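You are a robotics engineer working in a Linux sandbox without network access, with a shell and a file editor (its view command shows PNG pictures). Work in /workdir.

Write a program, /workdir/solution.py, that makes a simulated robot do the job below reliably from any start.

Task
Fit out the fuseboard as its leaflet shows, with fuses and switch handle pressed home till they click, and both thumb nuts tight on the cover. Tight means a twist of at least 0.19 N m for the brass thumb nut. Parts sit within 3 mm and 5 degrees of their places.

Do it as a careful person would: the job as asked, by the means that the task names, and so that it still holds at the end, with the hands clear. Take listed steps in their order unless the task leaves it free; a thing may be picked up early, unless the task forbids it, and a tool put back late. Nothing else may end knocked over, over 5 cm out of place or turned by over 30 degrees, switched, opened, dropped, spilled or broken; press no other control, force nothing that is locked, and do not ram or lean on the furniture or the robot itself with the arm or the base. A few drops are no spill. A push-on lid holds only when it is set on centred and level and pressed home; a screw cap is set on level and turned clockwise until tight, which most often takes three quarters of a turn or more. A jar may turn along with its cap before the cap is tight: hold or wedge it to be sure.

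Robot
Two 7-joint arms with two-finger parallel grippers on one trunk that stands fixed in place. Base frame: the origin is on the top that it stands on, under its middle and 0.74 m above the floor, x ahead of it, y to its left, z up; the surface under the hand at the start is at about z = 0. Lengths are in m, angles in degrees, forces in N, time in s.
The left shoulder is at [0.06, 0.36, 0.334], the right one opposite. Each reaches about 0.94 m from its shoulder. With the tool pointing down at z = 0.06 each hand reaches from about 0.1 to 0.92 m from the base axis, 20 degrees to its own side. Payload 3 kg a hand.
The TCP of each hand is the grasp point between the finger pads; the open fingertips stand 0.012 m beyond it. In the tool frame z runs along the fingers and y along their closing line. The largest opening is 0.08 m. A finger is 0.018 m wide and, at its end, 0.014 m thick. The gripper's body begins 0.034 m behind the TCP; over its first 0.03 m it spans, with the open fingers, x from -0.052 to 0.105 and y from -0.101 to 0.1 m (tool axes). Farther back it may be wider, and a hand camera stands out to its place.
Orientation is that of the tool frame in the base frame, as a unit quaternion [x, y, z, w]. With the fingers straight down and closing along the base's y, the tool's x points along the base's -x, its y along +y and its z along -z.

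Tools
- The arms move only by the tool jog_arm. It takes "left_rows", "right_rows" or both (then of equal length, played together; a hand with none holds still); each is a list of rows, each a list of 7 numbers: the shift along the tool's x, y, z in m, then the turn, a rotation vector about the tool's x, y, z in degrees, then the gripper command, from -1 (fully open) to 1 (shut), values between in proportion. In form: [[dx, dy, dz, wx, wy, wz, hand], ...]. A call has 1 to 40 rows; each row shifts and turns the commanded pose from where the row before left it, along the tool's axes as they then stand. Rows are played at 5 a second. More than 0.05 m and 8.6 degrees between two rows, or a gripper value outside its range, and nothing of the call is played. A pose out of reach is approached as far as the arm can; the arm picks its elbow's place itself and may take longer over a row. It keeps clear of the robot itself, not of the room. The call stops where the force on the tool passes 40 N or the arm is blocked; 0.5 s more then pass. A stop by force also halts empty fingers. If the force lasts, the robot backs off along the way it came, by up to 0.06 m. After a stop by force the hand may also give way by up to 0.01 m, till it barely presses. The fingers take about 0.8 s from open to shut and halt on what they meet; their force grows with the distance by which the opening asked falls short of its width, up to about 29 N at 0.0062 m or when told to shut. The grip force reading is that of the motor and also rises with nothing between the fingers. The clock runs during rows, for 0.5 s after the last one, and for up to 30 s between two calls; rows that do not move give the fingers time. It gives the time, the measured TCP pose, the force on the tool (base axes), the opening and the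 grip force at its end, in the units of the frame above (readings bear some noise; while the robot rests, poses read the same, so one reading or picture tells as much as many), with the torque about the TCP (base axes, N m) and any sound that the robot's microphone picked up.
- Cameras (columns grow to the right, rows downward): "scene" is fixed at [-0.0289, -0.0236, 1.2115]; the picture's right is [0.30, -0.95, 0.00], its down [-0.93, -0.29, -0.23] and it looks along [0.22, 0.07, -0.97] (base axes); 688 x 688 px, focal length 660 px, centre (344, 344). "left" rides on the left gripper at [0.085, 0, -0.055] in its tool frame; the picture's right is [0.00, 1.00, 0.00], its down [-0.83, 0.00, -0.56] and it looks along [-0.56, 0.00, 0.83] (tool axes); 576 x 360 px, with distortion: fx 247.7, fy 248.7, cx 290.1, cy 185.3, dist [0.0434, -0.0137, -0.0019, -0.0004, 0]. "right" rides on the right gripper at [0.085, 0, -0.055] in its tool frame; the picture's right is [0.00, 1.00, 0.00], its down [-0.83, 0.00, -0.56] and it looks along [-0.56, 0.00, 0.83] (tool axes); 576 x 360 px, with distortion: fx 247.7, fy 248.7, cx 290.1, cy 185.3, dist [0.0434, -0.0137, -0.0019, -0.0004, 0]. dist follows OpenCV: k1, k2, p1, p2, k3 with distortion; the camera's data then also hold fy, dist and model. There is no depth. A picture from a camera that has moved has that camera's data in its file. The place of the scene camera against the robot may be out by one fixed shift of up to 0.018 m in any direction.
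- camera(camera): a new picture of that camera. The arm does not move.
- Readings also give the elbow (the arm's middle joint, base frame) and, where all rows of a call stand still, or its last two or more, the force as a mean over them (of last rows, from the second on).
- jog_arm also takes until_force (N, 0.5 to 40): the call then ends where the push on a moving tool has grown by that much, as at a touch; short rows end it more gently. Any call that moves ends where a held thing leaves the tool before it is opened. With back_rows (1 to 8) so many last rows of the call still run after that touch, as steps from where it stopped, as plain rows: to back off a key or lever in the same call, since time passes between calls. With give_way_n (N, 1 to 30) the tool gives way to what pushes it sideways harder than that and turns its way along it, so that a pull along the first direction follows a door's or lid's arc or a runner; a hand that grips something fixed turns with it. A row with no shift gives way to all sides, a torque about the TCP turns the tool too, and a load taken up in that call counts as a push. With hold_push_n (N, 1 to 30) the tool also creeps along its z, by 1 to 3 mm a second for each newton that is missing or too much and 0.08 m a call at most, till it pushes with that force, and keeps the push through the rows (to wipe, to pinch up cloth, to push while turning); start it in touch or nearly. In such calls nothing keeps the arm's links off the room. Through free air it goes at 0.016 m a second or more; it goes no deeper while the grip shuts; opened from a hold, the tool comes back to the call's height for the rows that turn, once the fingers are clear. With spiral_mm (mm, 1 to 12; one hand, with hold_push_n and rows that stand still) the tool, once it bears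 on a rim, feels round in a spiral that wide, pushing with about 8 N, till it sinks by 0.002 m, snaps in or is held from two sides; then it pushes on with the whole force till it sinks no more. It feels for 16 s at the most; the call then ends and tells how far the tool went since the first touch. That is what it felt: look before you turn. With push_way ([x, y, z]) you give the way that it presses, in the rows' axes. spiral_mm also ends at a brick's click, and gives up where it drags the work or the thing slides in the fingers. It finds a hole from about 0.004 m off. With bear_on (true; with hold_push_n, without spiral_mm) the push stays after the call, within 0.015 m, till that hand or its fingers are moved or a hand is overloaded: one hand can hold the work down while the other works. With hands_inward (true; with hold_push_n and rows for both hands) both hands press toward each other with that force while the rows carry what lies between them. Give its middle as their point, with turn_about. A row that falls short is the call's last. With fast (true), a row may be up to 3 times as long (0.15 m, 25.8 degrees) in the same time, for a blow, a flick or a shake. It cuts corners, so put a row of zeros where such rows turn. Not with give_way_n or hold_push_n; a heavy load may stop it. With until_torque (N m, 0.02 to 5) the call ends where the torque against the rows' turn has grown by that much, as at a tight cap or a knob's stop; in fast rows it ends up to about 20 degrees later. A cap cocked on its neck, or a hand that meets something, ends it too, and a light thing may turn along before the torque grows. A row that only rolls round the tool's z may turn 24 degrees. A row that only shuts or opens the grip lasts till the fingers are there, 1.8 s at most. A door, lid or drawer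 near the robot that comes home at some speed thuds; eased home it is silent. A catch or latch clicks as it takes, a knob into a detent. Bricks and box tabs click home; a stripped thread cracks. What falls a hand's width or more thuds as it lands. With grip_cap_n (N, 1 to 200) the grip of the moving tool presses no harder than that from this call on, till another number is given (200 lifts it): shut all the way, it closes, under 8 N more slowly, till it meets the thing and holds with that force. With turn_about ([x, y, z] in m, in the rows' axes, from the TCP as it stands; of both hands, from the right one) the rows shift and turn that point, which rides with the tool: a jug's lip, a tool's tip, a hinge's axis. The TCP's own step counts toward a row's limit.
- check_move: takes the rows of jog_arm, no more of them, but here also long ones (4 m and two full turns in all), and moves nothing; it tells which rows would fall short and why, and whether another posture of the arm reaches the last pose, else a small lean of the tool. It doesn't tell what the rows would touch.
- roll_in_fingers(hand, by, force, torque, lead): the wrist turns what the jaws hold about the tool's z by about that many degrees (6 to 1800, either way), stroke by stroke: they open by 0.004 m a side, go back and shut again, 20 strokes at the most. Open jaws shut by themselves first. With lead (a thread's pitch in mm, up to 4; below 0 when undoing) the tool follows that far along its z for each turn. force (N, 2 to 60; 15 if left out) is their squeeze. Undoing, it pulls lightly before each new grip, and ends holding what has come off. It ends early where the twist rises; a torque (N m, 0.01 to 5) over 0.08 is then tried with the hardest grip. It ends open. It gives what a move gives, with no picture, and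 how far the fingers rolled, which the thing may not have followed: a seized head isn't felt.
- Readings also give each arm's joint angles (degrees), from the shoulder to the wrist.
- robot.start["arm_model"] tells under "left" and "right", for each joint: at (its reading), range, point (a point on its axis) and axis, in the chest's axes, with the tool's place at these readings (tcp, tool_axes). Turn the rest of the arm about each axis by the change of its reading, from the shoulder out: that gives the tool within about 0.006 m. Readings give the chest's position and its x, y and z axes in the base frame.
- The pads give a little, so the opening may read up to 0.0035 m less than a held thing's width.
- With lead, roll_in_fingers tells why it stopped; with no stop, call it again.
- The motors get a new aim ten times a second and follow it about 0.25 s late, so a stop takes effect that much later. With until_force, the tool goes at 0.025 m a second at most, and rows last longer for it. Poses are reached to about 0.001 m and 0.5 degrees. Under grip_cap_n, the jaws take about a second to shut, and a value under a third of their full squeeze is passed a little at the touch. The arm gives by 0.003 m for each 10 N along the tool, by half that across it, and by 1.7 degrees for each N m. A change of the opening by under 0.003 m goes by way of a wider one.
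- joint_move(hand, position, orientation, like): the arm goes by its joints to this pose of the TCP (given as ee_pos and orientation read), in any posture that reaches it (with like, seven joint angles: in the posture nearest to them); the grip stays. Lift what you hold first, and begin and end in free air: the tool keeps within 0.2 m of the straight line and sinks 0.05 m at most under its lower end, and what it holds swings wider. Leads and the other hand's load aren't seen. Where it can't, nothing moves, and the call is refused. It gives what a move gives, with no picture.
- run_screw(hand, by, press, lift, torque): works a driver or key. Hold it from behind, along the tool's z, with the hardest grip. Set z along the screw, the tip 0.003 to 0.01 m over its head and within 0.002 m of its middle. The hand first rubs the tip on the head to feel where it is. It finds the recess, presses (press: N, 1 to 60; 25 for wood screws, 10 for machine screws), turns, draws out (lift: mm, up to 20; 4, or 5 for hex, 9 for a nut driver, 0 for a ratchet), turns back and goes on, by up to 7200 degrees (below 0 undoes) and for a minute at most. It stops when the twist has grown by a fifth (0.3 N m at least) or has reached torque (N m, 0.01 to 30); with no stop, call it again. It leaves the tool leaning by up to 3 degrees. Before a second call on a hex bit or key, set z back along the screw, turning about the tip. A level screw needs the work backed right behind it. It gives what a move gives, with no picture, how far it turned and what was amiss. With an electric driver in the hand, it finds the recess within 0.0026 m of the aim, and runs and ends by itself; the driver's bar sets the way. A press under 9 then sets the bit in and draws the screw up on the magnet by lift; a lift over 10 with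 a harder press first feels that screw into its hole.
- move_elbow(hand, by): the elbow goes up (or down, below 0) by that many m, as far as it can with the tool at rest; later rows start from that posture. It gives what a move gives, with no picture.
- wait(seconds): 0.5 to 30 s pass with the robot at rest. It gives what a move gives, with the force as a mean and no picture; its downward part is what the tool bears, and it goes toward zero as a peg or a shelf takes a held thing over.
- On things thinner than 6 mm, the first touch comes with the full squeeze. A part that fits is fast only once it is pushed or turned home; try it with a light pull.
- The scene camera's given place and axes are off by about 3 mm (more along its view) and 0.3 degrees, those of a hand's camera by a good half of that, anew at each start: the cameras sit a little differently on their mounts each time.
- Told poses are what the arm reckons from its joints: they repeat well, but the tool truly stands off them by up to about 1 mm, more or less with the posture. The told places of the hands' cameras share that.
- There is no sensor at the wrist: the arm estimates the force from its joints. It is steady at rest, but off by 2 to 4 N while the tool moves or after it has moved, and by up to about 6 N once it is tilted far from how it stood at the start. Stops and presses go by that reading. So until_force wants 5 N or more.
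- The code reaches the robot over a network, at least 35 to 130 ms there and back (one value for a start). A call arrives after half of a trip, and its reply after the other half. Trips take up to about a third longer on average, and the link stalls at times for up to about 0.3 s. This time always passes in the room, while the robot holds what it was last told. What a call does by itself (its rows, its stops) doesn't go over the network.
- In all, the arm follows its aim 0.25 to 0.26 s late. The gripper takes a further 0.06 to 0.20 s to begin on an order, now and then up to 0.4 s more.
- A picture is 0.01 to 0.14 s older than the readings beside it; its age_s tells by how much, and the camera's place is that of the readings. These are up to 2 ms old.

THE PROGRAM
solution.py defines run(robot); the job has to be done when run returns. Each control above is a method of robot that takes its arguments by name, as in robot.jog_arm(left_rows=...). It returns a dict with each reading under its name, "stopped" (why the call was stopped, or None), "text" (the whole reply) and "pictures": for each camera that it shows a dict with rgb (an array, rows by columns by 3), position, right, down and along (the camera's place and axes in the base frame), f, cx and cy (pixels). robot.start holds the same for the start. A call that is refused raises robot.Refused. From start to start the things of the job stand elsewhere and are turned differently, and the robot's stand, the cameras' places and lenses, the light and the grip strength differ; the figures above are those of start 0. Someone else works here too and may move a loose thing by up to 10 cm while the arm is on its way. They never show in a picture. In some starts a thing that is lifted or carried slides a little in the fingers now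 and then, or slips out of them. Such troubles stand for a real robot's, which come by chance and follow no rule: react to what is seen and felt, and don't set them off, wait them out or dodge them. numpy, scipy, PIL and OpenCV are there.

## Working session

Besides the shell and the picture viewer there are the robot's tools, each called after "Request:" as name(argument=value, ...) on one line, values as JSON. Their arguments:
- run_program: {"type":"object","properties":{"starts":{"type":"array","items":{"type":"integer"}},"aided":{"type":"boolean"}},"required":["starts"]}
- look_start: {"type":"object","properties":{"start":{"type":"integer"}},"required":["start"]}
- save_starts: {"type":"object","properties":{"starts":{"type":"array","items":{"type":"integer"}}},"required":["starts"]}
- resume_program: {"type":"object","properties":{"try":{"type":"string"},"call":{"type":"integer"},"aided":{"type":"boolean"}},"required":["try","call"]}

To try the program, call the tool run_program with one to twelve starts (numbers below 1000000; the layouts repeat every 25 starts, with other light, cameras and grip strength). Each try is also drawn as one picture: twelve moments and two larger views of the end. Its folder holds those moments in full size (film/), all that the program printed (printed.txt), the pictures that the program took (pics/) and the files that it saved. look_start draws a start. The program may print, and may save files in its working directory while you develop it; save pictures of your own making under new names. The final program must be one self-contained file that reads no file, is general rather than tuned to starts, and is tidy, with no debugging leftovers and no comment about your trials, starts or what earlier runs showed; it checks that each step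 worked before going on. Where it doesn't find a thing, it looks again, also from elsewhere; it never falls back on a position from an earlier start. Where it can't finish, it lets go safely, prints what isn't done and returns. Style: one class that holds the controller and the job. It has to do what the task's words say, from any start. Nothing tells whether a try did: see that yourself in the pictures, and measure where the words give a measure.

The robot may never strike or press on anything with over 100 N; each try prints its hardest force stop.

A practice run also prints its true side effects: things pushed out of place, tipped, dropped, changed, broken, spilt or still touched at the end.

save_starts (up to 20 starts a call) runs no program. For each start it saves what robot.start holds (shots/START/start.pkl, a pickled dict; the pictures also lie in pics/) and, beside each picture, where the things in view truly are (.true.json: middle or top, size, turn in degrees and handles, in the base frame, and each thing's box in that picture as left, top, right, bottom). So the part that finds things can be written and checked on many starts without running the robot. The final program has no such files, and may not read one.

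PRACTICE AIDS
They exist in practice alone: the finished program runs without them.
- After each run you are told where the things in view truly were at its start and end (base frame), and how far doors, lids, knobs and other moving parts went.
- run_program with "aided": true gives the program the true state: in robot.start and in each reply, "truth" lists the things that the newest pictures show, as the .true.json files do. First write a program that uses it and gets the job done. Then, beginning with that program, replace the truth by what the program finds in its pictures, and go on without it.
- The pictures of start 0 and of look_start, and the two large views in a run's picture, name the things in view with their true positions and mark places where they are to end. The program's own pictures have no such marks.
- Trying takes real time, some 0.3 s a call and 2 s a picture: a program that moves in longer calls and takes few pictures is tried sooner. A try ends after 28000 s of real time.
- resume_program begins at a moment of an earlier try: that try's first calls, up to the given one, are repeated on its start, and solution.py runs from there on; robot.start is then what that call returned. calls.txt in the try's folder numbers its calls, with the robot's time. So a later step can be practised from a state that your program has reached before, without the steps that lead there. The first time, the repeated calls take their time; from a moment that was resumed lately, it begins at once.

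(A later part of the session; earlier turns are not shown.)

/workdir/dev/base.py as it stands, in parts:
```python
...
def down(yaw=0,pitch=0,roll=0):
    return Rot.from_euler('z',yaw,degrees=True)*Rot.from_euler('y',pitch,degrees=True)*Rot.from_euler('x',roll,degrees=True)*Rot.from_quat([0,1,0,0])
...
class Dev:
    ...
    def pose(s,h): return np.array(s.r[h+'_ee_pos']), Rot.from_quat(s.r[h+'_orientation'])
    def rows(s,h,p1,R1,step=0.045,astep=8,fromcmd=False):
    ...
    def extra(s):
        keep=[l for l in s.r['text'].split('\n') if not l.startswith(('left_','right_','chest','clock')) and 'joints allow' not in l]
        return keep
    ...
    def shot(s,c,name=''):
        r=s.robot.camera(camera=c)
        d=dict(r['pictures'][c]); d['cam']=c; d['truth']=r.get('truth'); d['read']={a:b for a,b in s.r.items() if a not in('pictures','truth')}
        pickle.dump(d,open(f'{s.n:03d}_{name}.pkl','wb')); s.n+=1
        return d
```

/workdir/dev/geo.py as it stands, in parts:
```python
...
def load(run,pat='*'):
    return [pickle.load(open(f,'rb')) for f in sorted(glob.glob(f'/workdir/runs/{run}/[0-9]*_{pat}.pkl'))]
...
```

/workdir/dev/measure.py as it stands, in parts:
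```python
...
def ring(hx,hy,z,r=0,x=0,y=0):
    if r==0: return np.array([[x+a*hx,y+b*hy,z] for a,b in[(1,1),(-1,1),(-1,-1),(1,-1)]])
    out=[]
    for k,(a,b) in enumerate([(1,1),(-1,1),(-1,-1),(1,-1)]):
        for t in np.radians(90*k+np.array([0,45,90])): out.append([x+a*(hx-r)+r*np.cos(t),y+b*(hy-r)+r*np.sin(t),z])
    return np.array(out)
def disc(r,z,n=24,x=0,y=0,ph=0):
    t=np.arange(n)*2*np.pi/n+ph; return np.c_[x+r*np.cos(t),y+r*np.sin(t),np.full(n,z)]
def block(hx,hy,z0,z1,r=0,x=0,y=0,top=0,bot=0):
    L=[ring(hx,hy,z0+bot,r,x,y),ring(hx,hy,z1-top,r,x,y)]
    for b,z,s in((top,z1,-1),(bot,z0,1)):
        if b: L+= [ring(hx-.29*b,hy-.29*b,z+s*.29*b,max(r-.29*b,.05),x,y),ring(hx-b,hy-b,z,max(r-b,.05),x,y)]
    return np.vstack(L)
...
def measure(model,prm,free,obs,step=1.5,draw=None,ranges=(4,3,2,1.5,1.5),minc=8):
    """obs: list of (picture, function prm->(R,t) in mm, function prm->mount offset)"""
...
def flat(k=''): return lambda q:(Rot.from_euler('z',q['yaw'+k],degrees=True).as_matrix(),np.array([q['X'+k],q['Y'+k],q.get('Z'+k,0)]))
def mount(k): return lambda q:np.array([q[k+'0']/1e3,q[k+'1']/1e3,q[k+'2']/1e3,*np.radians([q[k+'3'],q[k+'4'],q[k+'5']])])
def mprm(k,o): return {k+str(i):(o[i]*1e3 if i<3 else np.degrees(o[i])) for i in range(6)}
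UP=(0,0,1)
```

View /workdir/tmp/a.png

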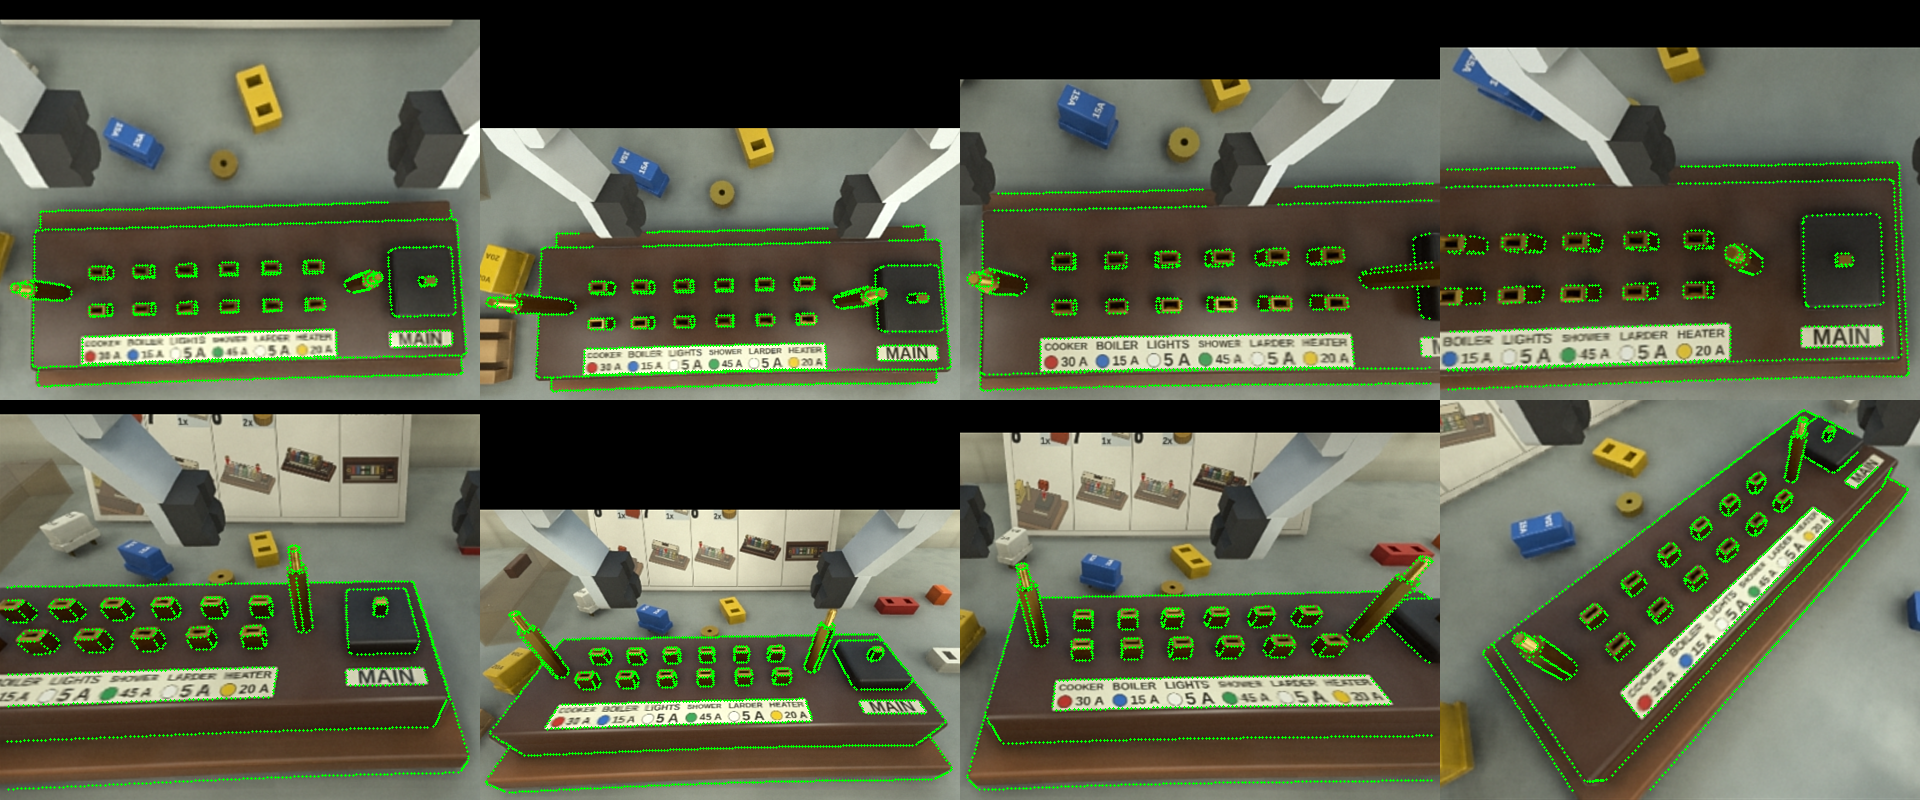

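```bash
cd /workdir; cat > tmp/m2.py <<'E'
import sys; sys.path.insert(0,'/workdir/dev')
from measure import *
def board(q):
    S=[block(q['bx'],q['by'],q['b0'],q['bz'],q['b1']+.1,top=q['b1'],bot=q['b1']),block(q['ux'],q['uy'],q['bz']-3,q['uz'],q['ub']+.1,q['u0'],q['u1'],top=q['ub'])]
    M=[]
    for k in range(6):
        for s in(1,-1):
            x=q['w0']+k*q['pitch']; y=s*q['wy']
            S.append(block(q['cx'],q['cy'],q['uz'],q['cz'],0,x,y)); M.append((ring(q['sx'],q['sy'],q['slz'],0,x,y),UP))
    for x in(q['p0'],q['p1']):
        S.append(np.vstack([disc(q['hr'],z,6,x,0,np.pi/6) for z in(q['uz'],q['hz'])]))
        S.append(np.vstack([disc(q['sr'],z,12,x,0) for z in(q['hz'],q['sz'])]))
    S.append(block(q['mx'],q['my'],q['uz'],q['mz'],q['mb']+.1,q['m0'],q['m1'],top=q['mb']))
    S.append(block(q['gx'],q['gy'],q['mz'],q['gz'],0,q['g0'],q['g1']))
    M.append((ring(q['lx'],q['ly'],q['lz'],0,q['l0'],q['l1']),UP)); M.append((ring(q['kx'],q['ky'],q['lz'],0,q['k0'],q['k1']),UP))
    for k in(0,1,3,5): M.append((disc(q['dr'],q['lz'],12,q['d0']+32*k,q['d1']),UP))
    return S,M
q=pickle.load(open('tmp/qb.pkl','rb')); q.update(b0=0,b1=3,ub=3,mb=2.5,sx=4.2,sy=1.9,slz=70.5,dr=4,d0=-119.5,d1=-47.6,hr=6.9,lz=59.6)
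obs=[(p,flat(),mount('L')) for p in load('005_start4','board')+load('005_start4','clip')]
q=measure(board,q,[k for k in q if k not in('w0',)],obs,step=2.5,ranges=(3,3,2,1.5,1.5))
pickle.dump(q,open('tmp/qb2.pkl','wb'))
p=load('005_start4','clip')[0]; a=p['rgb'][::-1,::-1,::-1]; 
p2=load('005_start4','board')[2]; b=p2['rgb'][::-1,::-1,::-1]
p3=load('005_start4','board')[4]; c=p3['rgb'][::-1,::-1,::-1]
z=lambda im:cv2.resize((255*(im/255.)**.7).astype(np.uint8),None,fx=4.5,fy=4.5,interpolation=cv2.INTER_CUBIC)
cv2.imwrite('tmp/a.png',np.hstack([z(a[65:175,150:290]),z(b[110:220,160:300]),z(c[100:210,220:360])]))
E
time python3 tmp/m2.py
cat > tmp/m3.py <<'E'
import sys; sys.path.insert(0,'/workdir/dev')
from measure import *
qb=pickle.load(open('tmp/qb2.pkl','rb')); L={k:v for k,v in qb.items() if k[0]=='L'}
def shield(q): return [block(q['hx'],q['hy'],0,q['h'],q['r'])],[(ring(q['wx'],q['wy'],z,0,0,s*q['wo']),(0,0,n)) for s in(1,-1) for z,n in((q['h'],1),(0,-1))]
def carrier(q): return [block(q['fx'],q['fy'],q['f0'],q['f1'],q['fr'],top=q['fb'],bot=q['fb']),block(q['bx'],q['by'],q['f1']-.3,q['h'],q['br'],top=q['bb'])]+[block(q['px'],q['py'],0,q['f0'],0,0,s*14) for s in(1,-1)],[]
def handle(q): return [np.vstack([ring(q['hx'],q['hy'],0,q['r']),ring(q['hx'],q['hy'],q['h1'],q['r']),ring(q['tx'],q['ty'],q['h'],q['r'])])],[(ring(q['sx'],q['sy'],0),(0,0,-1))]
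def nut(q): return [np.vstack([disc(q['r'],z) for z in(0,q['h'])])],[(disc(q['ri'],q['h'],12),UP),(disc(q['rc'],0,16),(0,0,-1))]
def held(p,h,k):
    tp=np.array(p['read'][h+'_ee_pos'])*1000; tR=Rot.from_quat(p['read'][h+'_orientation']).as_matrix()
    return lambda q:(tR@np.diag([-1,1,-1])@Rot.from_rotvec(np.radians([q[k+'a'],q[k+'b'],q[k+'c']])).as_matrix(),tp+tR@np.array([q[k+'x'],q[k+'y'],q[k+'z']]))
def hp(k,z,x=0,y=0,c=0): return {k+'x':x,k+'y':y,k+'z':z,k+'a':0,k+'b':0,k+'c':c}
P6=load('006_start4')
q=dict(hx=13.5,hy=26,h=16,r=2,wx=7,wy=4.8,wo=14,X=352,Y=-300,yaw=-1,Z=0,X2=478,Y2=-291,yaw2=-2,Z2=0,X3=466,Y3=-26,yaw3=109,Z3=0,**L,**mprm('R',np.array([0,.000,0,0,0,0])))
oR=[(p,flat(),mount('R')) for p in load('005_start4','wshield')]+[(p,flat('2'),mount('R')) for p in load('005_start4','handle')]
q=measure(shield,q,['X','Y','yaw','X2','Y2','yaw2','R0','R1','R2'],oR,ranges=(8,6,4,3))
oL=[(p,flat('3'),mount('L')) for p in load('005_start4','shieldnut')+load('005_start4','carrier')]
q=measure(shield,q,[k for k in q if k[0]!='L'],oR+oL,ranges=(3,2,1.5,1.5))
M={k:v for k,v in q.items() if k[0] in 'LR'}
qs={**q,**hp('t',16.6)}
qs=measure(shield,qs,list(hp('t',0)),[(P6[13],held(P6[13],'right','t'),mount('R'))],ranges=(8,6,4,2,1.5),draw='tmp/s.png')
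qs=measure(shield,qs,list(hp('t',0))+['hx','h','wx','wy','r'],[(P6[13],held(P6[13],'right','t'),mount('R'))],ranges=(2,1.5))
print('carrier')
q=dict(fx=11.5,fy=22,f0=11,f1=19.5,fr=2,fb=1.2,bx=9.7,by=20.3,h=39,br=2,bb=1.5,px=3.3,py=1.4,X=417,Y=85,yaw=-25,Z=0,X2=474,Y2=194,yaw2=68,Z2=0,**M,**hp('t',33.7),**hp('u',33.7,-3),**hp('v',33.7,0,-3))
o=[(p,flat(),mount('L')) for p in load('005_start4','carrier')+load('005_start4','shieldnut')]+[(p,flat('2'),mount('L')) for p in load('005_start4','carrier')[:3]]
o+=[(P6[1],held(P6[1],'left','t'),mount('L')),(P6[5],held(P6[5],'left','u'),mount('R')),(P6[6],held(P6[6],'left','v'),mount('R'))]
q=measure(carrier,q,[k for k in q if k[0] in 'XYytuv'],o,ranges=(6,4,3))
q=measure(carrier,q,[k for k in q if k[0] not in 'LR'],o[::-1],ranges=(3,2,1.5,1.5),draw='tmp/c.png')
print('handle')
q=dict(hx=14,hy=8,h1=21,tx=12.5,ty=6.5,h=23,r=1,sx=5,sy=4,X=505,Y=-374,yaw=-5,Z=0,**M,**hp('t',20,c=90),**hp('u',20.5,-2,c=90))
o=[(p,flat(),mount('R')) for p in load('005_start4','handle')]+[(P6[9],held(P6[9],'right','t'),mount('R'))]+[(P6[i],held(P6[i],'right','u'),mount('L')) for i in(10,12)]
q=measure(handle,q,[k for k in q if k[0] in 'XYy' or k in hp('t',0) or k in hp('u',0)],o,ranges=(6,4,3))
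q=measure(handle,q,[k for k in q if k[0] not in 'LR'],o[::-1],ranges=(3,2,1.5,1.5),draw='tmp/h.png')
print('nut')
q=dict(r=12,h=14,ri=3.3,rc=7,X=404,Y=7,yaw=0,Z=0,X2=353,Y2=-408,yaw2=0,Z2=0,**M,**hp('t',15.5))
o=[(p,flat(),mount('L')) for p in load('005_start4','shieldnut')]+[(p,flat('2'),mount('R')) for p in load('005_start4','wshield')[2:]]+[(P6[17],held(P6[17],'right','t'),mount('R'))]
q=measure(nut,q,[k for k in q if k[0] in 'XYt'],o,ranges=(6,4,3))
q=measure(nut,q,[k for k in q if k[0] not in 'LRy'],o[::-1],ranges=(3,2,1.5,1.5),draw='tmp/n.png')
pickle.dump(M,open('tmp/M.pkl','wb'))
cv2.imwrite('tmp/b.png',np.vstack([cv2.imread(f'tmp/{k}.png')[:400] for k in 'chn']))
E
time python3 tmp/m3.py
```

```text
n 21335 med 0.207 X=288.38(0.01)  Y=-15.48(0.02)  yaw=-88.41(0.00)  bx=179.97(0.04)  by=75.08(0.03)  bz=22.93(0.11)  ux=165.16(0.05)  uy=52.73(0.04)  uz=59.19(0.03)  u0=0.03(0.03)  u1=-2.25(0.02)  pitch=32.02(0.01)  wy=14.05(0.01)  cx=6.43(0.01)  cy=4.18(0.01)  cz=70.83(0.03)  p0=-140.07(0.03)  p1=80.04(0.03)  hr=5.97(0.01)  hz=106.36(0.05)  sr=2.98(0.02)  sz=118.96(0.06)  mx=21.22(0.05)  my=25.47(0.04)  mz=71.46(0.09)  m0=130.21(0.05)  m1=0.75(0.04)  gx=3.98(0.06)  gy=3.01(0.04)  gz=80.79(0.11)  g0=130.09(0.07)  g1=0.10(0.04)  lx=96.15(0.03)  ly=10.11(0.01)  lz=59.55(0.02)  l0=-29.96(0.03)  l1=-43.51(0.01)  kx=23.19(0.04)  ky=5.75(0.02)  k0=130.10(0.05)  k1=-41.98(0.02)  L0=-1.95(0.02)  L1=2.63(0.02)  L2=-0.21(0.03)  L3=0.08(0.00)  L4=-0.02(0.01)  L5=-0.13(0.00)  b0=5.92(0.12)  b1=2.82(0.13)  ub=4.72(0.11)  mb=2.78(0.18)  sx=4.20(1.00)  sy=1.90(1.00)  slz=70.50(1.00)  dr=4.40(0.01)  d0=-119.48(0.02)  d1=-48.10(0.02)
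n 2170 med 0.174 X=352.50(0.01)  Y=-301.27(0.01)  yaw=-0.95(0.03)  X2=478.17(0.02)  Y2=-292.79(0.02)  yaw2=-1.57(0.04)  R0=0.82(0.01)  R1=0.18(0.01)  R2=0.77(0.04)
n 3826 med 0.149 hx=13.60(0.01)  hy=26.13(0.02)  h=15.95(0.03)  r=2.15(0.05)  wx=7.10(0.01)  wy=4.81(0.01)  wo=14.03(0.01)  X=352.71(0.03)  Y=-301.09(0.03)  yaw=-1.40(0.07)  Z=0.42(0.05)  X2=478.73(0.08)  Y2=-292.37(0.05)  yaw2=-2.04(0.07)  Z2=0.51(0.05)  X3=466.74(0.02)  Y3=-25.92(0.02)  yaw3=109.32(0.06)  Z3=0.77(0.04)  R0=1.55(0.07)  R1=0.45(0.07)  R2=-0.24(0.09)  R3=0.04(0.02)  R4=-0.31(0.03)  R5=0.37(0.05)
n 150 med 0.061 tx=-0.59(0.08)  ty=-0.61(0.04)  tz=16.34(0.05)  ta=0.21(0.15)  tb=0.24(0.11)  tc=-0.07(0.21)
n 158 med 0.029 tx=-0.85(0.15)  ty=-0.62(0.03)  tz=16.69(0.18)  ta=0.21(0.13)  tb=0.01(0.39)  tc=-0.07(0.19)  hx=13.48(0.16)  h=16.20(0.17)  wx=7.12(0.09)  wy=4.87(0.02)  r=1.97(0.20)
carrier
n 1767 med 0.385 X=417.94(0.02)  Y=84.76(0.02)  yaw=-24.83(0.07)  X2=474.89(0.03)  Y2=193.80(0.02)  yaw2=68.85(0.10)  tx=-0.80(0.40)  ty=0.09(0.08)  tz=33.54(0.12)  ta=-0.10(0.26)  tb=5.88(0.78)  tc=-0.08(0.38)  ux=-3.08(0.05)  uy=1.16(0.53)  uz=32.89(0.06)  ua=0.79(0.23)  ub=-2.90(0.20)  uc=0.97(0.18)  vx=-1.35(0.34)  vy=-1.40(0.06)  vz=32.80(0.09)  va=0.54(0.13)  vb=-1.08(0.61)  vc=0.16(0.67)
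n 1788 med 0.136 fx=11.56(0.02)  fy=21.98(0.03)  f0=10.91(0.13)  f1=19.89(0.13)  fr=1.68(0.09)  fb=1.69(0.12)  bx=8.91(0.03)  by=20.36(0.03)  h=38.61(0.13)  br=1.82(0.09)  bb=1.27(0.13)  px=3.53(0.06)  py=1.19(0.04)  X=418.13(0.01)  Y=84.62(0.02)  yaw=-25.12(0.06)  Z=0.96(0.12)  X2=474.16(0.04)  Y2=193.51(0.03)  yaw2=68.45(0.09)  Z2=1.64(0.13)  tx=-2.05(0.26)  ty=0.11(0.06)  tz=32.49(0.15)  ta=-0.06(0.23)  tb=-0.25(0.77)  tc=-0.06(0.30)  ux=-3.02(0.06)  uy=1.94(0.62)  uz=32.95(0.12)  ua=0.36(0.22)  ub=-0.81(0.21)  uc=0.28(0.19)  vx=-0.21(0.42)  vy=-1.45(0.06)  vz=32.51(0.13)  va=0.55(0.14)  vb=-2.09(0.61)  vc=0.11(0.66)
handle
real	0m14.674s
user	0m23.919s
sys	0m0.236s
Traceback (most recent call last):
  File "/workdir/tmp/m3.py", line 29, in <module>
    q=dict(hx=14,hy=8,h1=21,tx=12.5,ty=6.5,h=23,r=1,sx=5,sy=4,X=505,Y=-374,yaw=-5,Z=0,**M,**hp('t',20,c=90),**hp('u',20.5,-2,c=90))
TypeError: dict() got multiple values for keyword argument 'tx'

real	0m5.535s
user	0m9.964s
sys	0m0.123s
```

View /workdir/tmp/a.png

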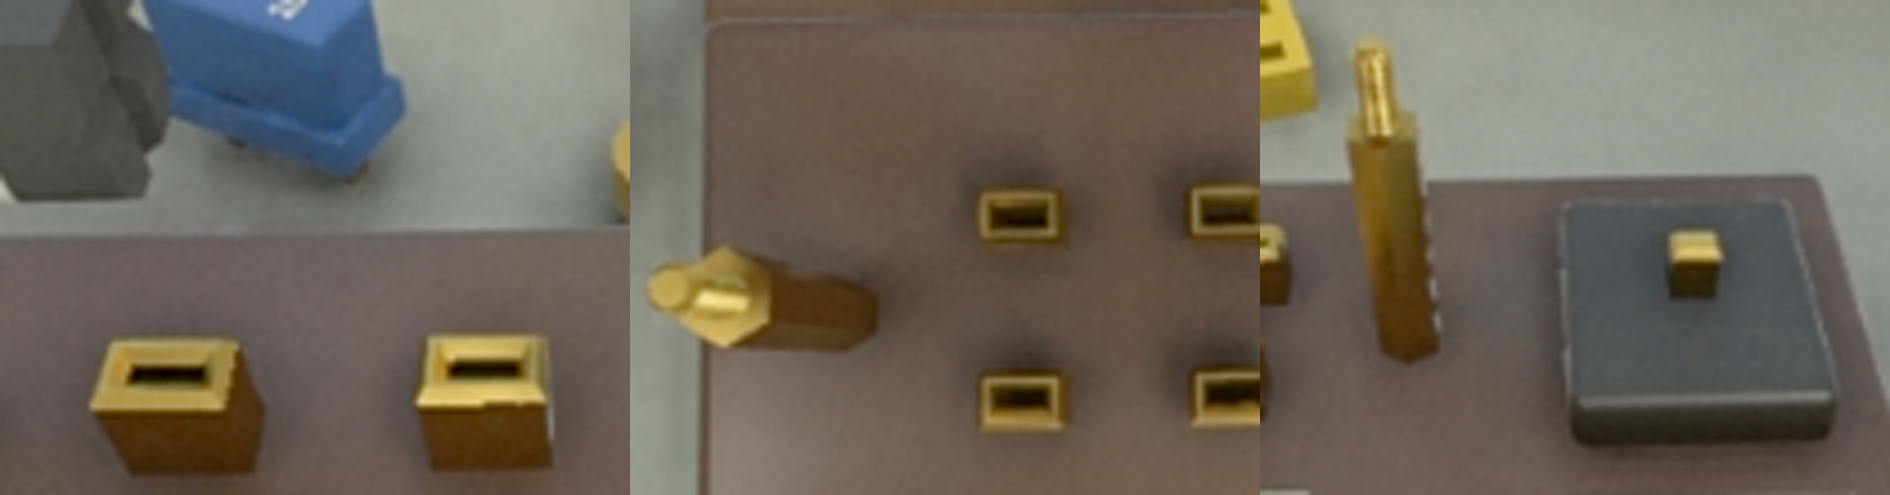

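View /workdir/tmp/b.png

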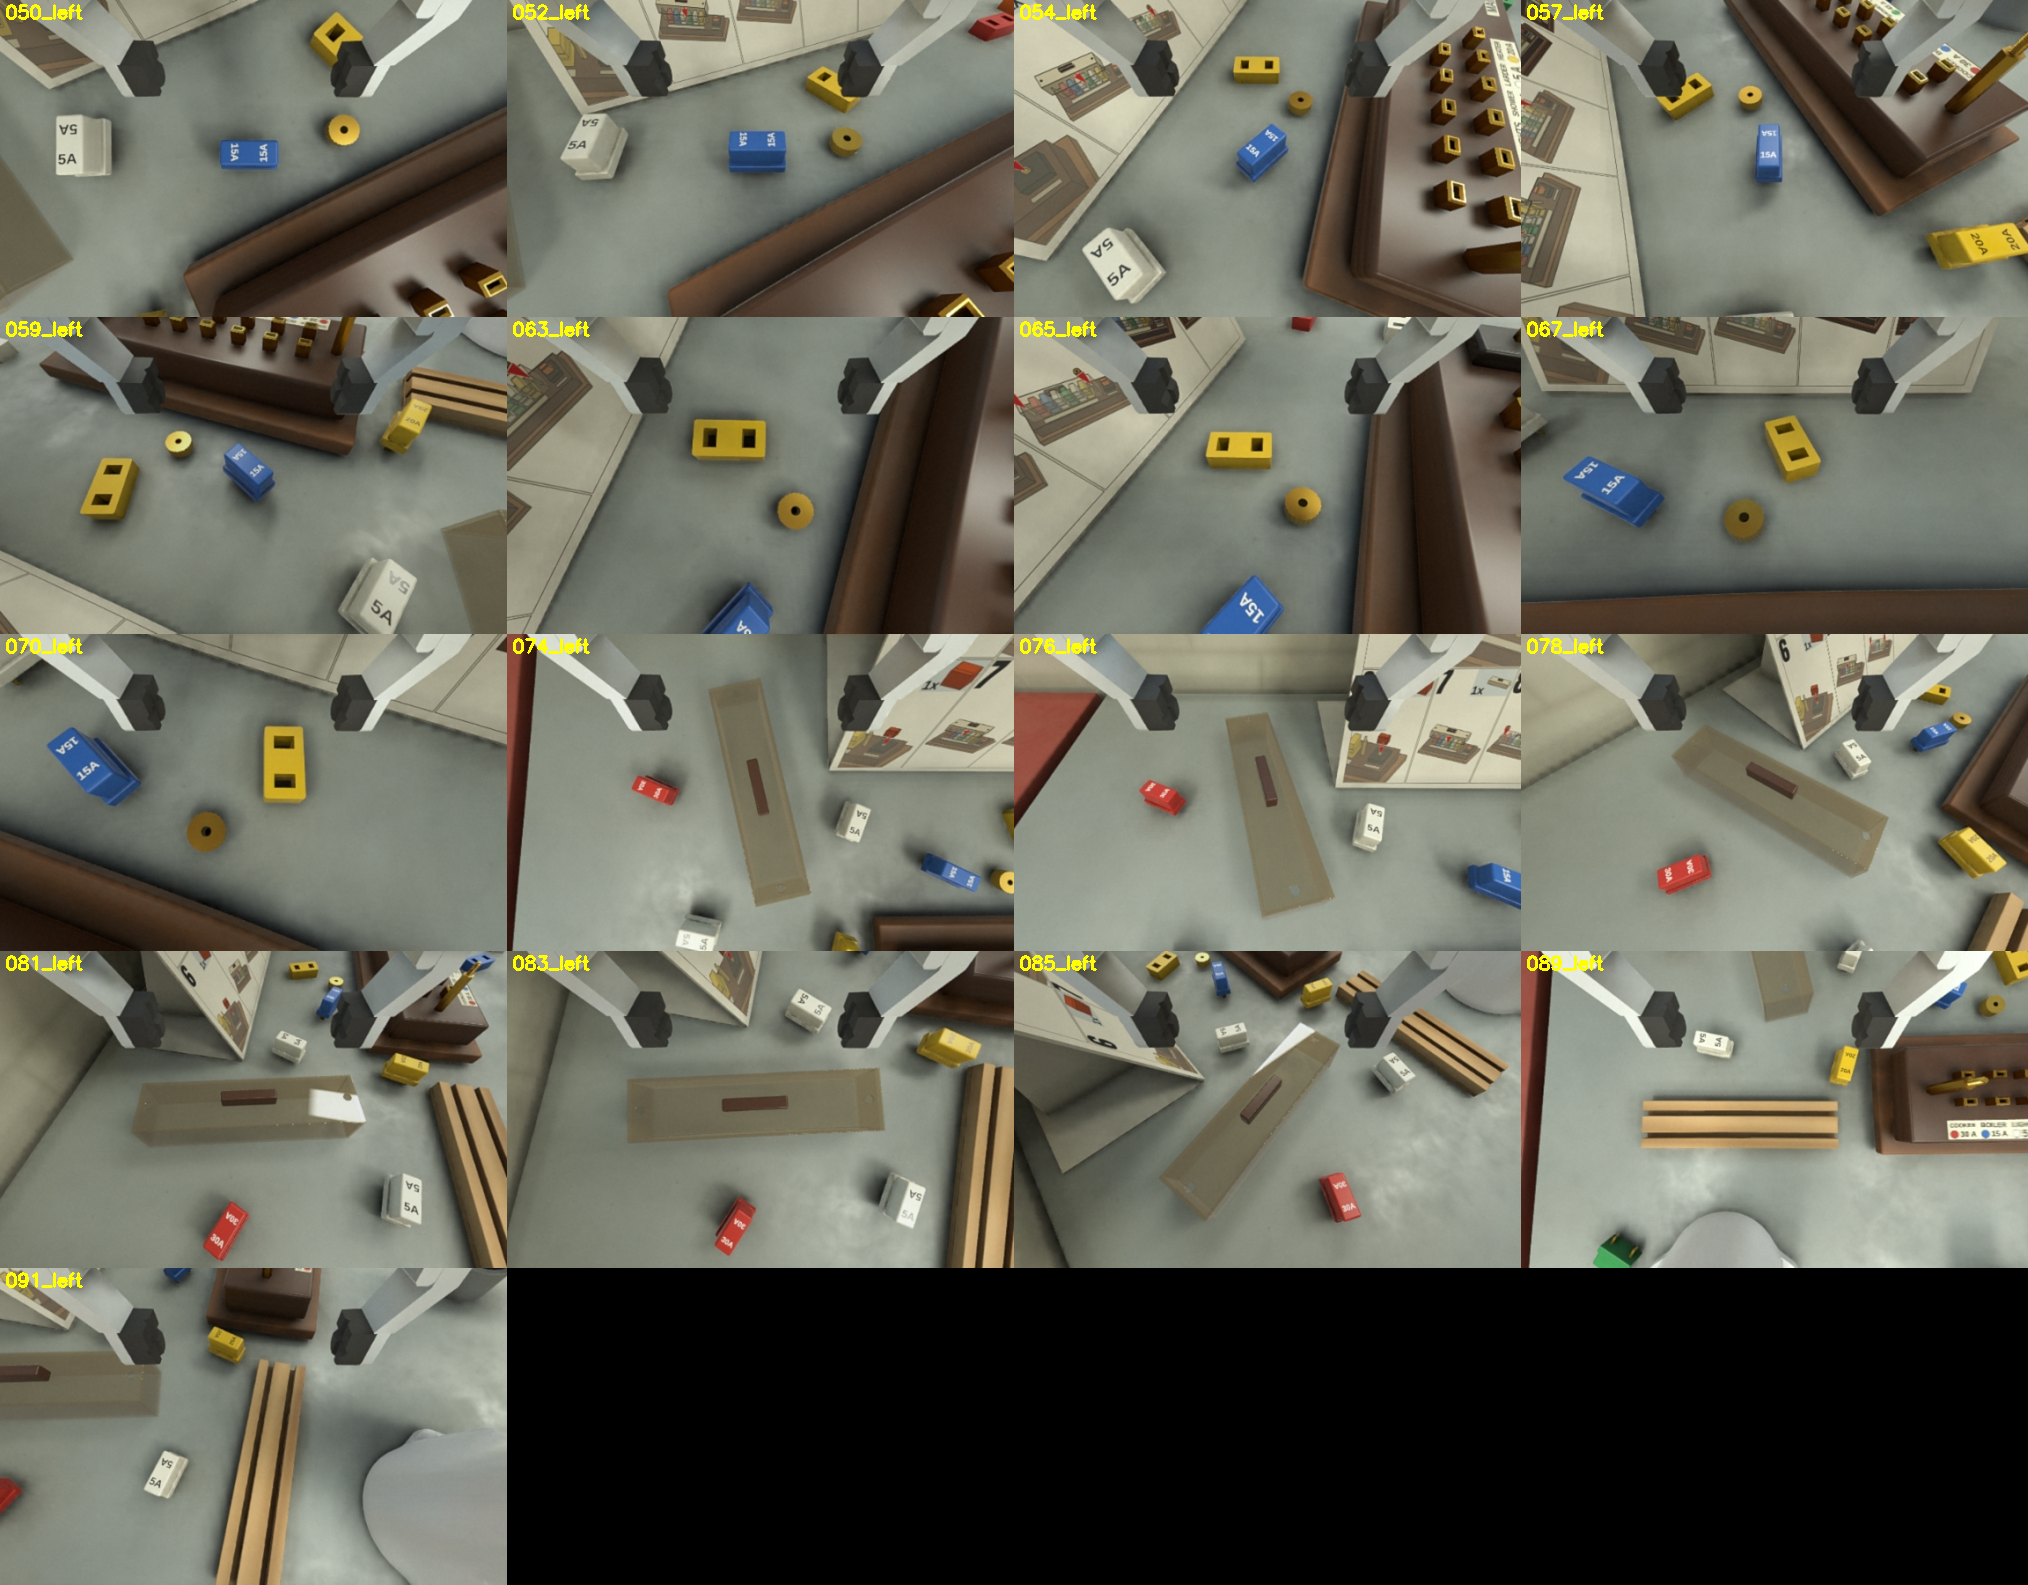

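```bash
cd /workdir; sed -i "s/ring(q\['tx'\],q\['ty'\],q\['h'\]/ring(q['ax'],q['ay'],q['h']/; s/tx=12.5,ty=6.5/ax=12.5,ay=6.5/" tmp/m3.py
cat >> tmp/m3.py <<'E'
print('cover')
def cover(q): return [block(q['hx'],q['hy'],0,q['h'],0),block(q['bx'],q['by'],q['h'],q['bh'],q['br'],top=q['bb'])],[(disc(q['hr'],q['h'],10,s*q['ho']),UP) for s in(1,-1)]
q=dict(hx=122,hy=30.5,h=51,bx=30,by=6,bh=65,br=1.5,bb=1.4,hr=4,ho=110,X=512,Y=308,yaw=-167,Z=0,**M,**hp('t',66))
o=[(p,flat(),mount('L')) for p in load('005_start4','cover')+[P6[20]]]+[(P6[i],held(P6[i],'left','t'),mount(k)) for i,k in((22,'L'),(23,'R'),(24,'R'))]
q=measure(cover,q,[k for k in q if k[0] in 'XYyt'],o,ranges=(6,4,3),minc=3,step=3)
q=measure(cover,q,[k for k in q if k[0] not in 'LR'],o[::-1],ranges=(4,3,2,1.5,1.5),draw='tmp/v.png',minc=3,step=3)
cv2.imwrite('tmp/b.png',cv2.resize(np.vstack([cv2.imread(f'tmp/{k}.png')[:400] for k in 'chn']+[cv2.imread('tmp/v.png')]),None,fx=.8,fy=.8,interpolation=cv2.INTER_AREA))
E
python3 tmp/m3.py | tail -9
```

```text
handle
n 660 med 0.313 X=506.01(0.03)  Y=-375.07(0.02)  yaw=-5.79(0.14)  tx=-1.15(0.15)  ty=-0.37(0.16)  tz=20.28(0.12)  ta=-0.49(0.80)  tb=0.26(0.80)  tc=89.75(0.66)  ux=-1.27(0.05)  uy=0.45(0.03)  uz=19.60(0.07)  ua=-0.49(0.22)  ub=-1.66(0.24)  uc=90.32(0.20)
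n 698 med 0.124 hx=14.22(0.06)  hy=7.97(0.06)  h1=20.85(0.10)  ax=12.47(0.19)  ay=6.22(0.19)  h=23.19(0.20)  r=0.12(0.07)  sx=5.32(0.05)  sy=4.16(0.05)  X=505.98(0.02)  Y=-375.14(0.03)  yaw=-5.79(0.12)  Z=0.32(0.08)  tx=-0.69(0.28)  ty=-0.73(0.12)  tz=19.99(0.26)  ta=-0.49(0.79)  tb=0.34(0.79)  tc=89.58(0.65)  ux=-1.05(0.04)  uy=0.39(0.03)  uz=19.27(0.08)  ua=-0.46(0.23)  ub=-0.88(0.23)  uc=90.12(0.16)
nut
n 741 med 0.613 X=404.69(0.03)  Y=6.30(0.03)  X2=353.25(0.03)  Y2=-409.51(0.04)  tx=2.24(0.44)  ty=-0.62(0.07)  tz=13.08(0.25)  ta=0.49(0.27)  tb=0.18(0.32)  tc=-1.06(1.08)
n 714 med 0.148 r=12.52(0.01)  h=10.02(0.07)  ri=3.33(0.02)  rc=7.00(1.00)  X=404.64(0.03)  Y=6.30(0.03)  Z=4.33(0.11)  X2=353.16(0.04)  Y2=-409.18(0.04)  Z2=4.28(0.09)  tx=-1.19(0.41)  ty=-0.73(0.07)  tz=11.35(0.32)  ta=0.36(0.31)  tb=0.14(0.29)  tc=-9.07(2.74)
cover
n 3055 med 0.245 X=513.19(0.02)  Y=307.21(0.01)  yaw=-166.88(0.01)  tx=-1.70(0.05)  ty=-1.04(0.05)  tz=66.52(0.03)  ta=-0.52(0.05)  tb=0.34(0.02)  tc=-0.16(0.04)
n 2931 med 0.137 hx=122.30(0.03)  hy=30.49(0.02)  h=49.99(0.04)  bx=29.21(0.14)  by=5.38(0.16)  bh=64.83(0.11)  br=-0.27(0.16)  bb=0.11(0.17)  hr=4.20(0.10)  ho=110.18(0.13)  X=513.25(0.03)  Y=307.17(0.02)  yaw=-166.86(0.01)  Z=0.45(0.05)  tx=-1.70(0.06)  ty=-0.76(0.05)  tz=66.00(0.03)  ta=-0.07(0.05)  tb=0.40(0.02)  tc=-0.15(0.04)
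```

View /workdir/tmp/b.png

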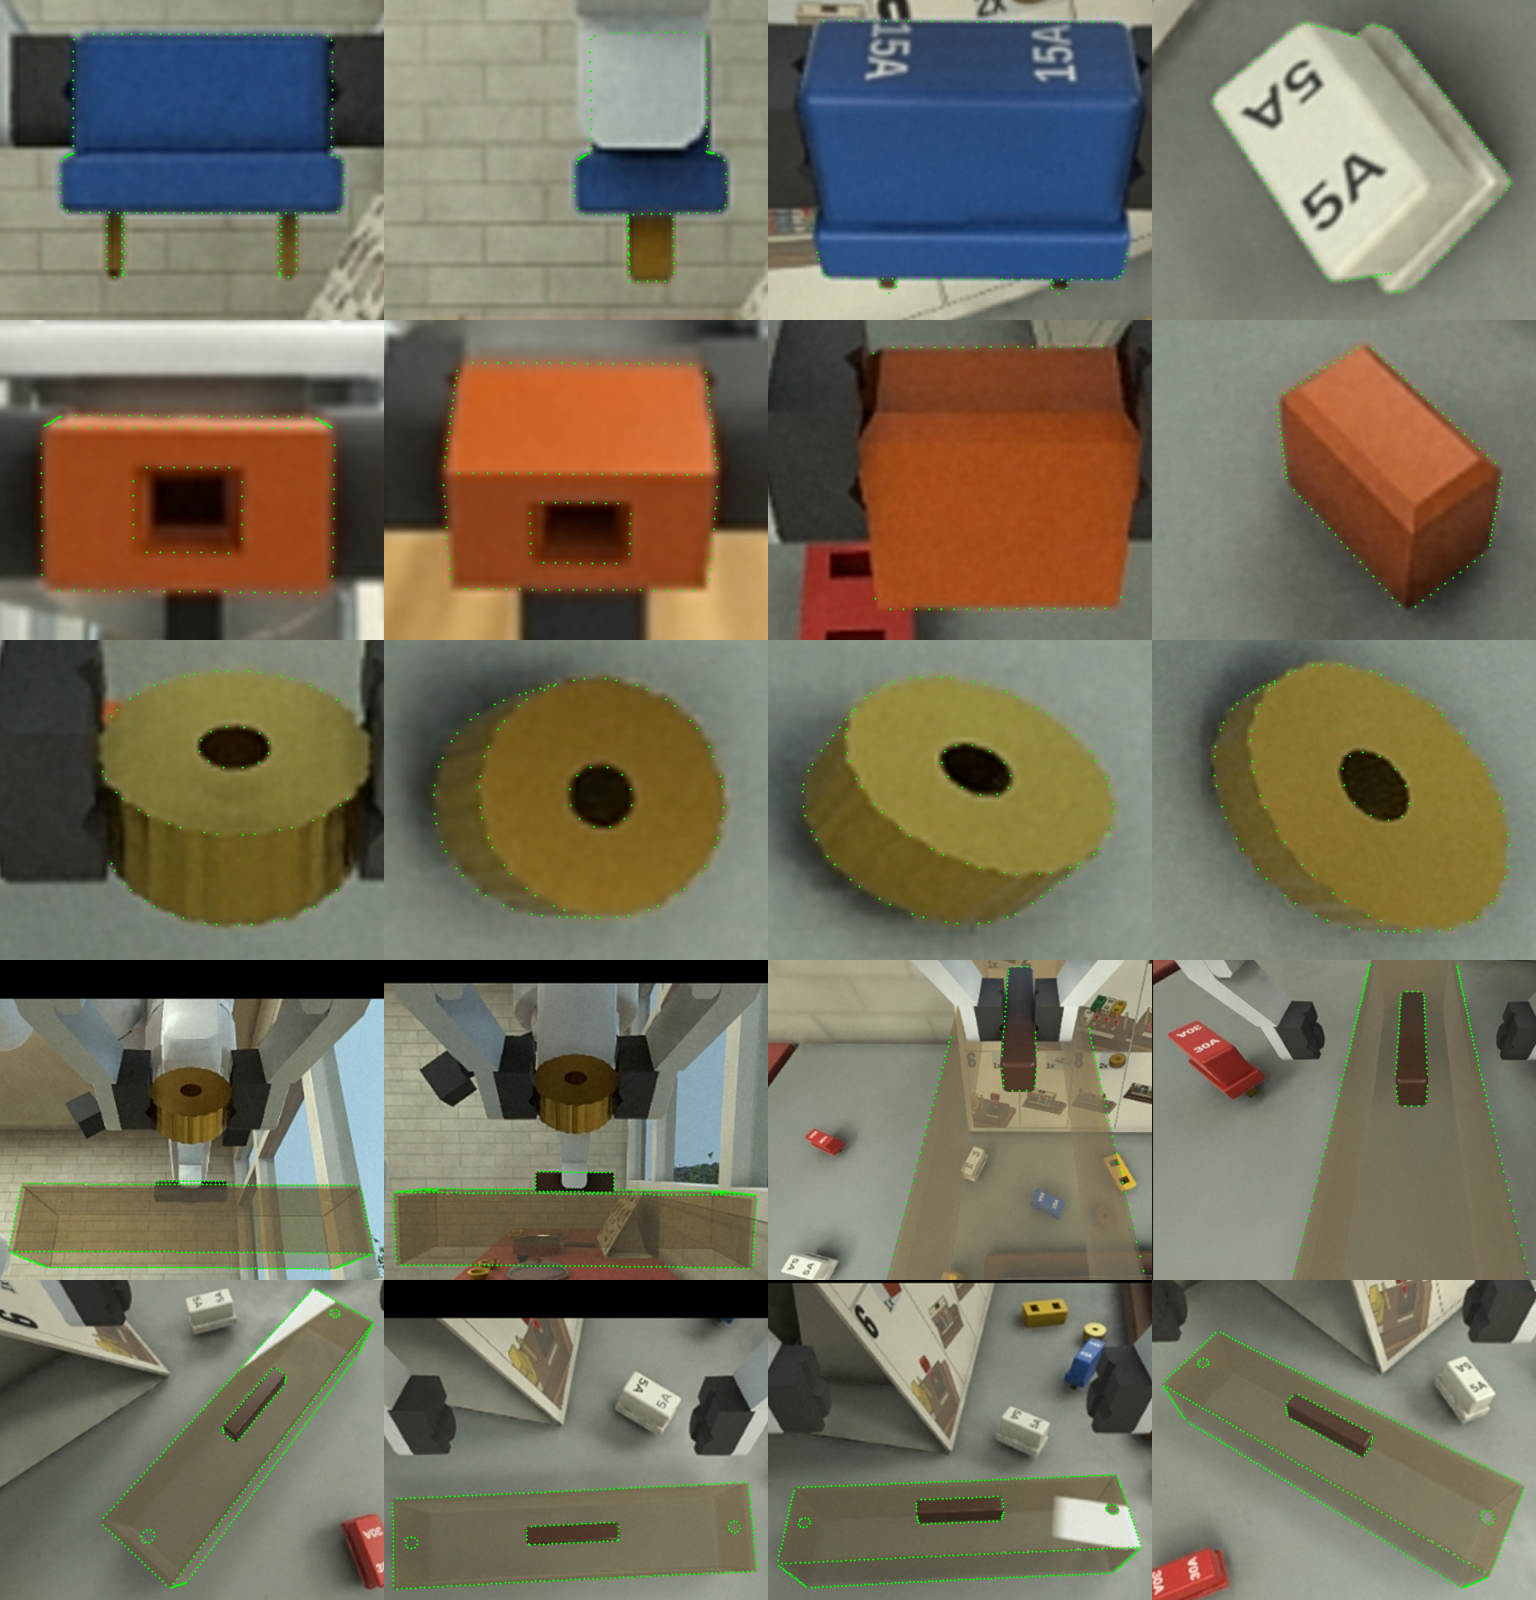

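```bash
cd /workdir; cat > dev/kin0.py <<'E'
def frame(rotation=np.eye(3), position=(0, 0, 0)):
    T = np.eye(4); T[:3, :3] = rotation; T[:3, 3] = position
    return T
def chain(model, chest):
    point = np.array(model['point']) + chest
    axis = np.array(model['axis']); axis /= np.linalg.norm(axis, axis=1, keepdims=True)
    K = np.cross(np.eye(3), axis[:, None])
    tool = frame(Rot.from_matrix(np.array(model['tool_axes']).T).as_matrix(), np.array(model['tcp']) + chest)
    return dict(point=point, axis=axis, K=K, K2=K @ K, tool=tool, at=np.radians(model['at']), lim=np.radians(model['range']))
def fk(a, q):
    d = (q - a['at'])[..., None, None]
    R = np.eye(3) + np.sin(d) * a['K'] + (1 - np.cos(d)) * a['K2']
    E = np.zeros(q.shape + (4, 4)); E[..., :3, :3] = R; E[..., 3, 3] = 1
    E[..., :3, 3] = a['point'] - (R @ a['point'][..., None])[..., 0]
    for i in range(1, 7): E[:, i] = E[:, i - 1] @ E[:, i]
    P = (E[..., :3, :3] @ a['point'][..., None])[..., 0] + E[..., :3, 3]
    A = (E[..., :3, :3] @ a['axis'][..., None])[..., 0]
    return E[:, 6] @ a['tool'], P, A
def ik(a, T, q, it=60):
    q = q.copy()
    for _ in range(it):
        F, P, A = fk(a, q)
        e = np.c_[T[..., :3, 3] - F[:, :3, 3], 0.3 * Rot.from_matrix(T[..., :3, :3] @ F[:, :3, :3].transpose(0, 2, 1)).as_rotvec()]
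        J = np.concatenate([np.cross(A, F[:, None, :3, 3] - P), 0.3 * A], 2).transpose(0, 2, 1)
        n = np.linalg.norm(e, axis=1)
        dq = (J.transpose(0, 2, 1) @ np.linalg.solve(J @ J.transpose(0, 2, 1) + (1e-5 + .05 * n ** 2)[:, None, None] * np.eye(6), e[..., None]))[..., 0]
        q = np.clip(q + dq / np.maximum(1, abs(dq).max(1) / .4)[:, None], a['lim'][:, 0] + .03, a['lim'][:, 1] - .03)
    return q, n
E
cat > dev/e3.py <<'E'
def run(robot):
    d=Dev(robot)
    arms={h:chain(robot.start['arm_model'][h],np.array(robot.start['chest position'])) for h in('left','right')}
    def JM(h,p,Q,seed,check=True):
        a=arms[h]; q,e=ik(a,frame(Q.as_matrix(),p),np.radians([seed]))
        t=time.time();c=d.r['clock']
        try:
            d.r=robot.joint_move(hand=h,position=[float(x) for x in p],orientation=[float(x) for x in Q.as_quat()],like=[float(x) for x in np.degrees(q[0])]); d.cmd[h]=(np.array(p),Q)
            pp,QQ=d.pose(h)
            print(h,np.round(p,3),'ike %.4f'%e[0],'want',np.degrees(q[0]).round(0),'got',np.round(d.r[h+'_joint angles']),'err',((pp-p)*1000).round(1),np.degrees((QQ*Q.inv()).magnitude()).round(1),'t %.1f sim %.1f'%(time.time()-t,d.r['clock']-c),d.r['stopped'],d.extra())
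        except robot.Refused as ex: print(h,np.round(p,3),'ike %.4f'%e[0],'want',np.degrees(q[0]).round(0),'refused',ex)
    h='right'
    JM('left',[0.1,0.72,0.36],down(90),[-80,-25,0,140,0,60,0])
    for q3 in(0,20,-20,45,-45,70,0):
        JM(h,[0.45,-0.2,0.2],down(0),[20-q3,-10,q3,150,0,40,20])
        JM(h,[0.45,-0.3,0.25],down(30),[10-q3,-10,q3,150,0,40,-20])
    d.shot('scene','arms')
    # close to the base
    for p,yaw,pitch,seed in[([.22,-.44,.12],150,0,[0,10,0,170,130,30,0]),([.2,-.44,.1],150,-25,[-30,10,0,170,0,-10,-170]),([.2,-.44,.1],150,-25,[-30,10,0,170,120,30,-50]),([.1,-.51,.1],100,-25,[-80,10,0,170,120,30,-50]),([.1,-.51,.1],100,-25,[-80,10,0,170,-120,30,-50]),([.1,-.51,.1],100,-35,[-80,10,0,170,0,-20,-170]),([.1,-.49,.06],100,-25,[-80,10,0,170,120,30,-50])]:
        JM(h,[0.4,-0.45,0.3],down(0),[-10,-20,0,150,0,60,-10])
        JM(h,p,down(yaw,pitch),seed)
        d.shot('scene','arms')
        print(robot.check_move(right_rows=d.rows(h,np.array(p)*[1,1,0]+[0,0,.02],down(yaw,pitch),step=.01))['text'])
        JM(h,np.array(p)+[0,0,.08],down(yaw,pitch),d.r[h+'_joint angles'])
    JM(h,[0.4,-0.45,0.3],down(0),[-10,-20,0,150,0,60,-10])
E
cat dev/base.py dev/kin0.py dev/e3.py > solution.py
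```

```text
(no output)
```

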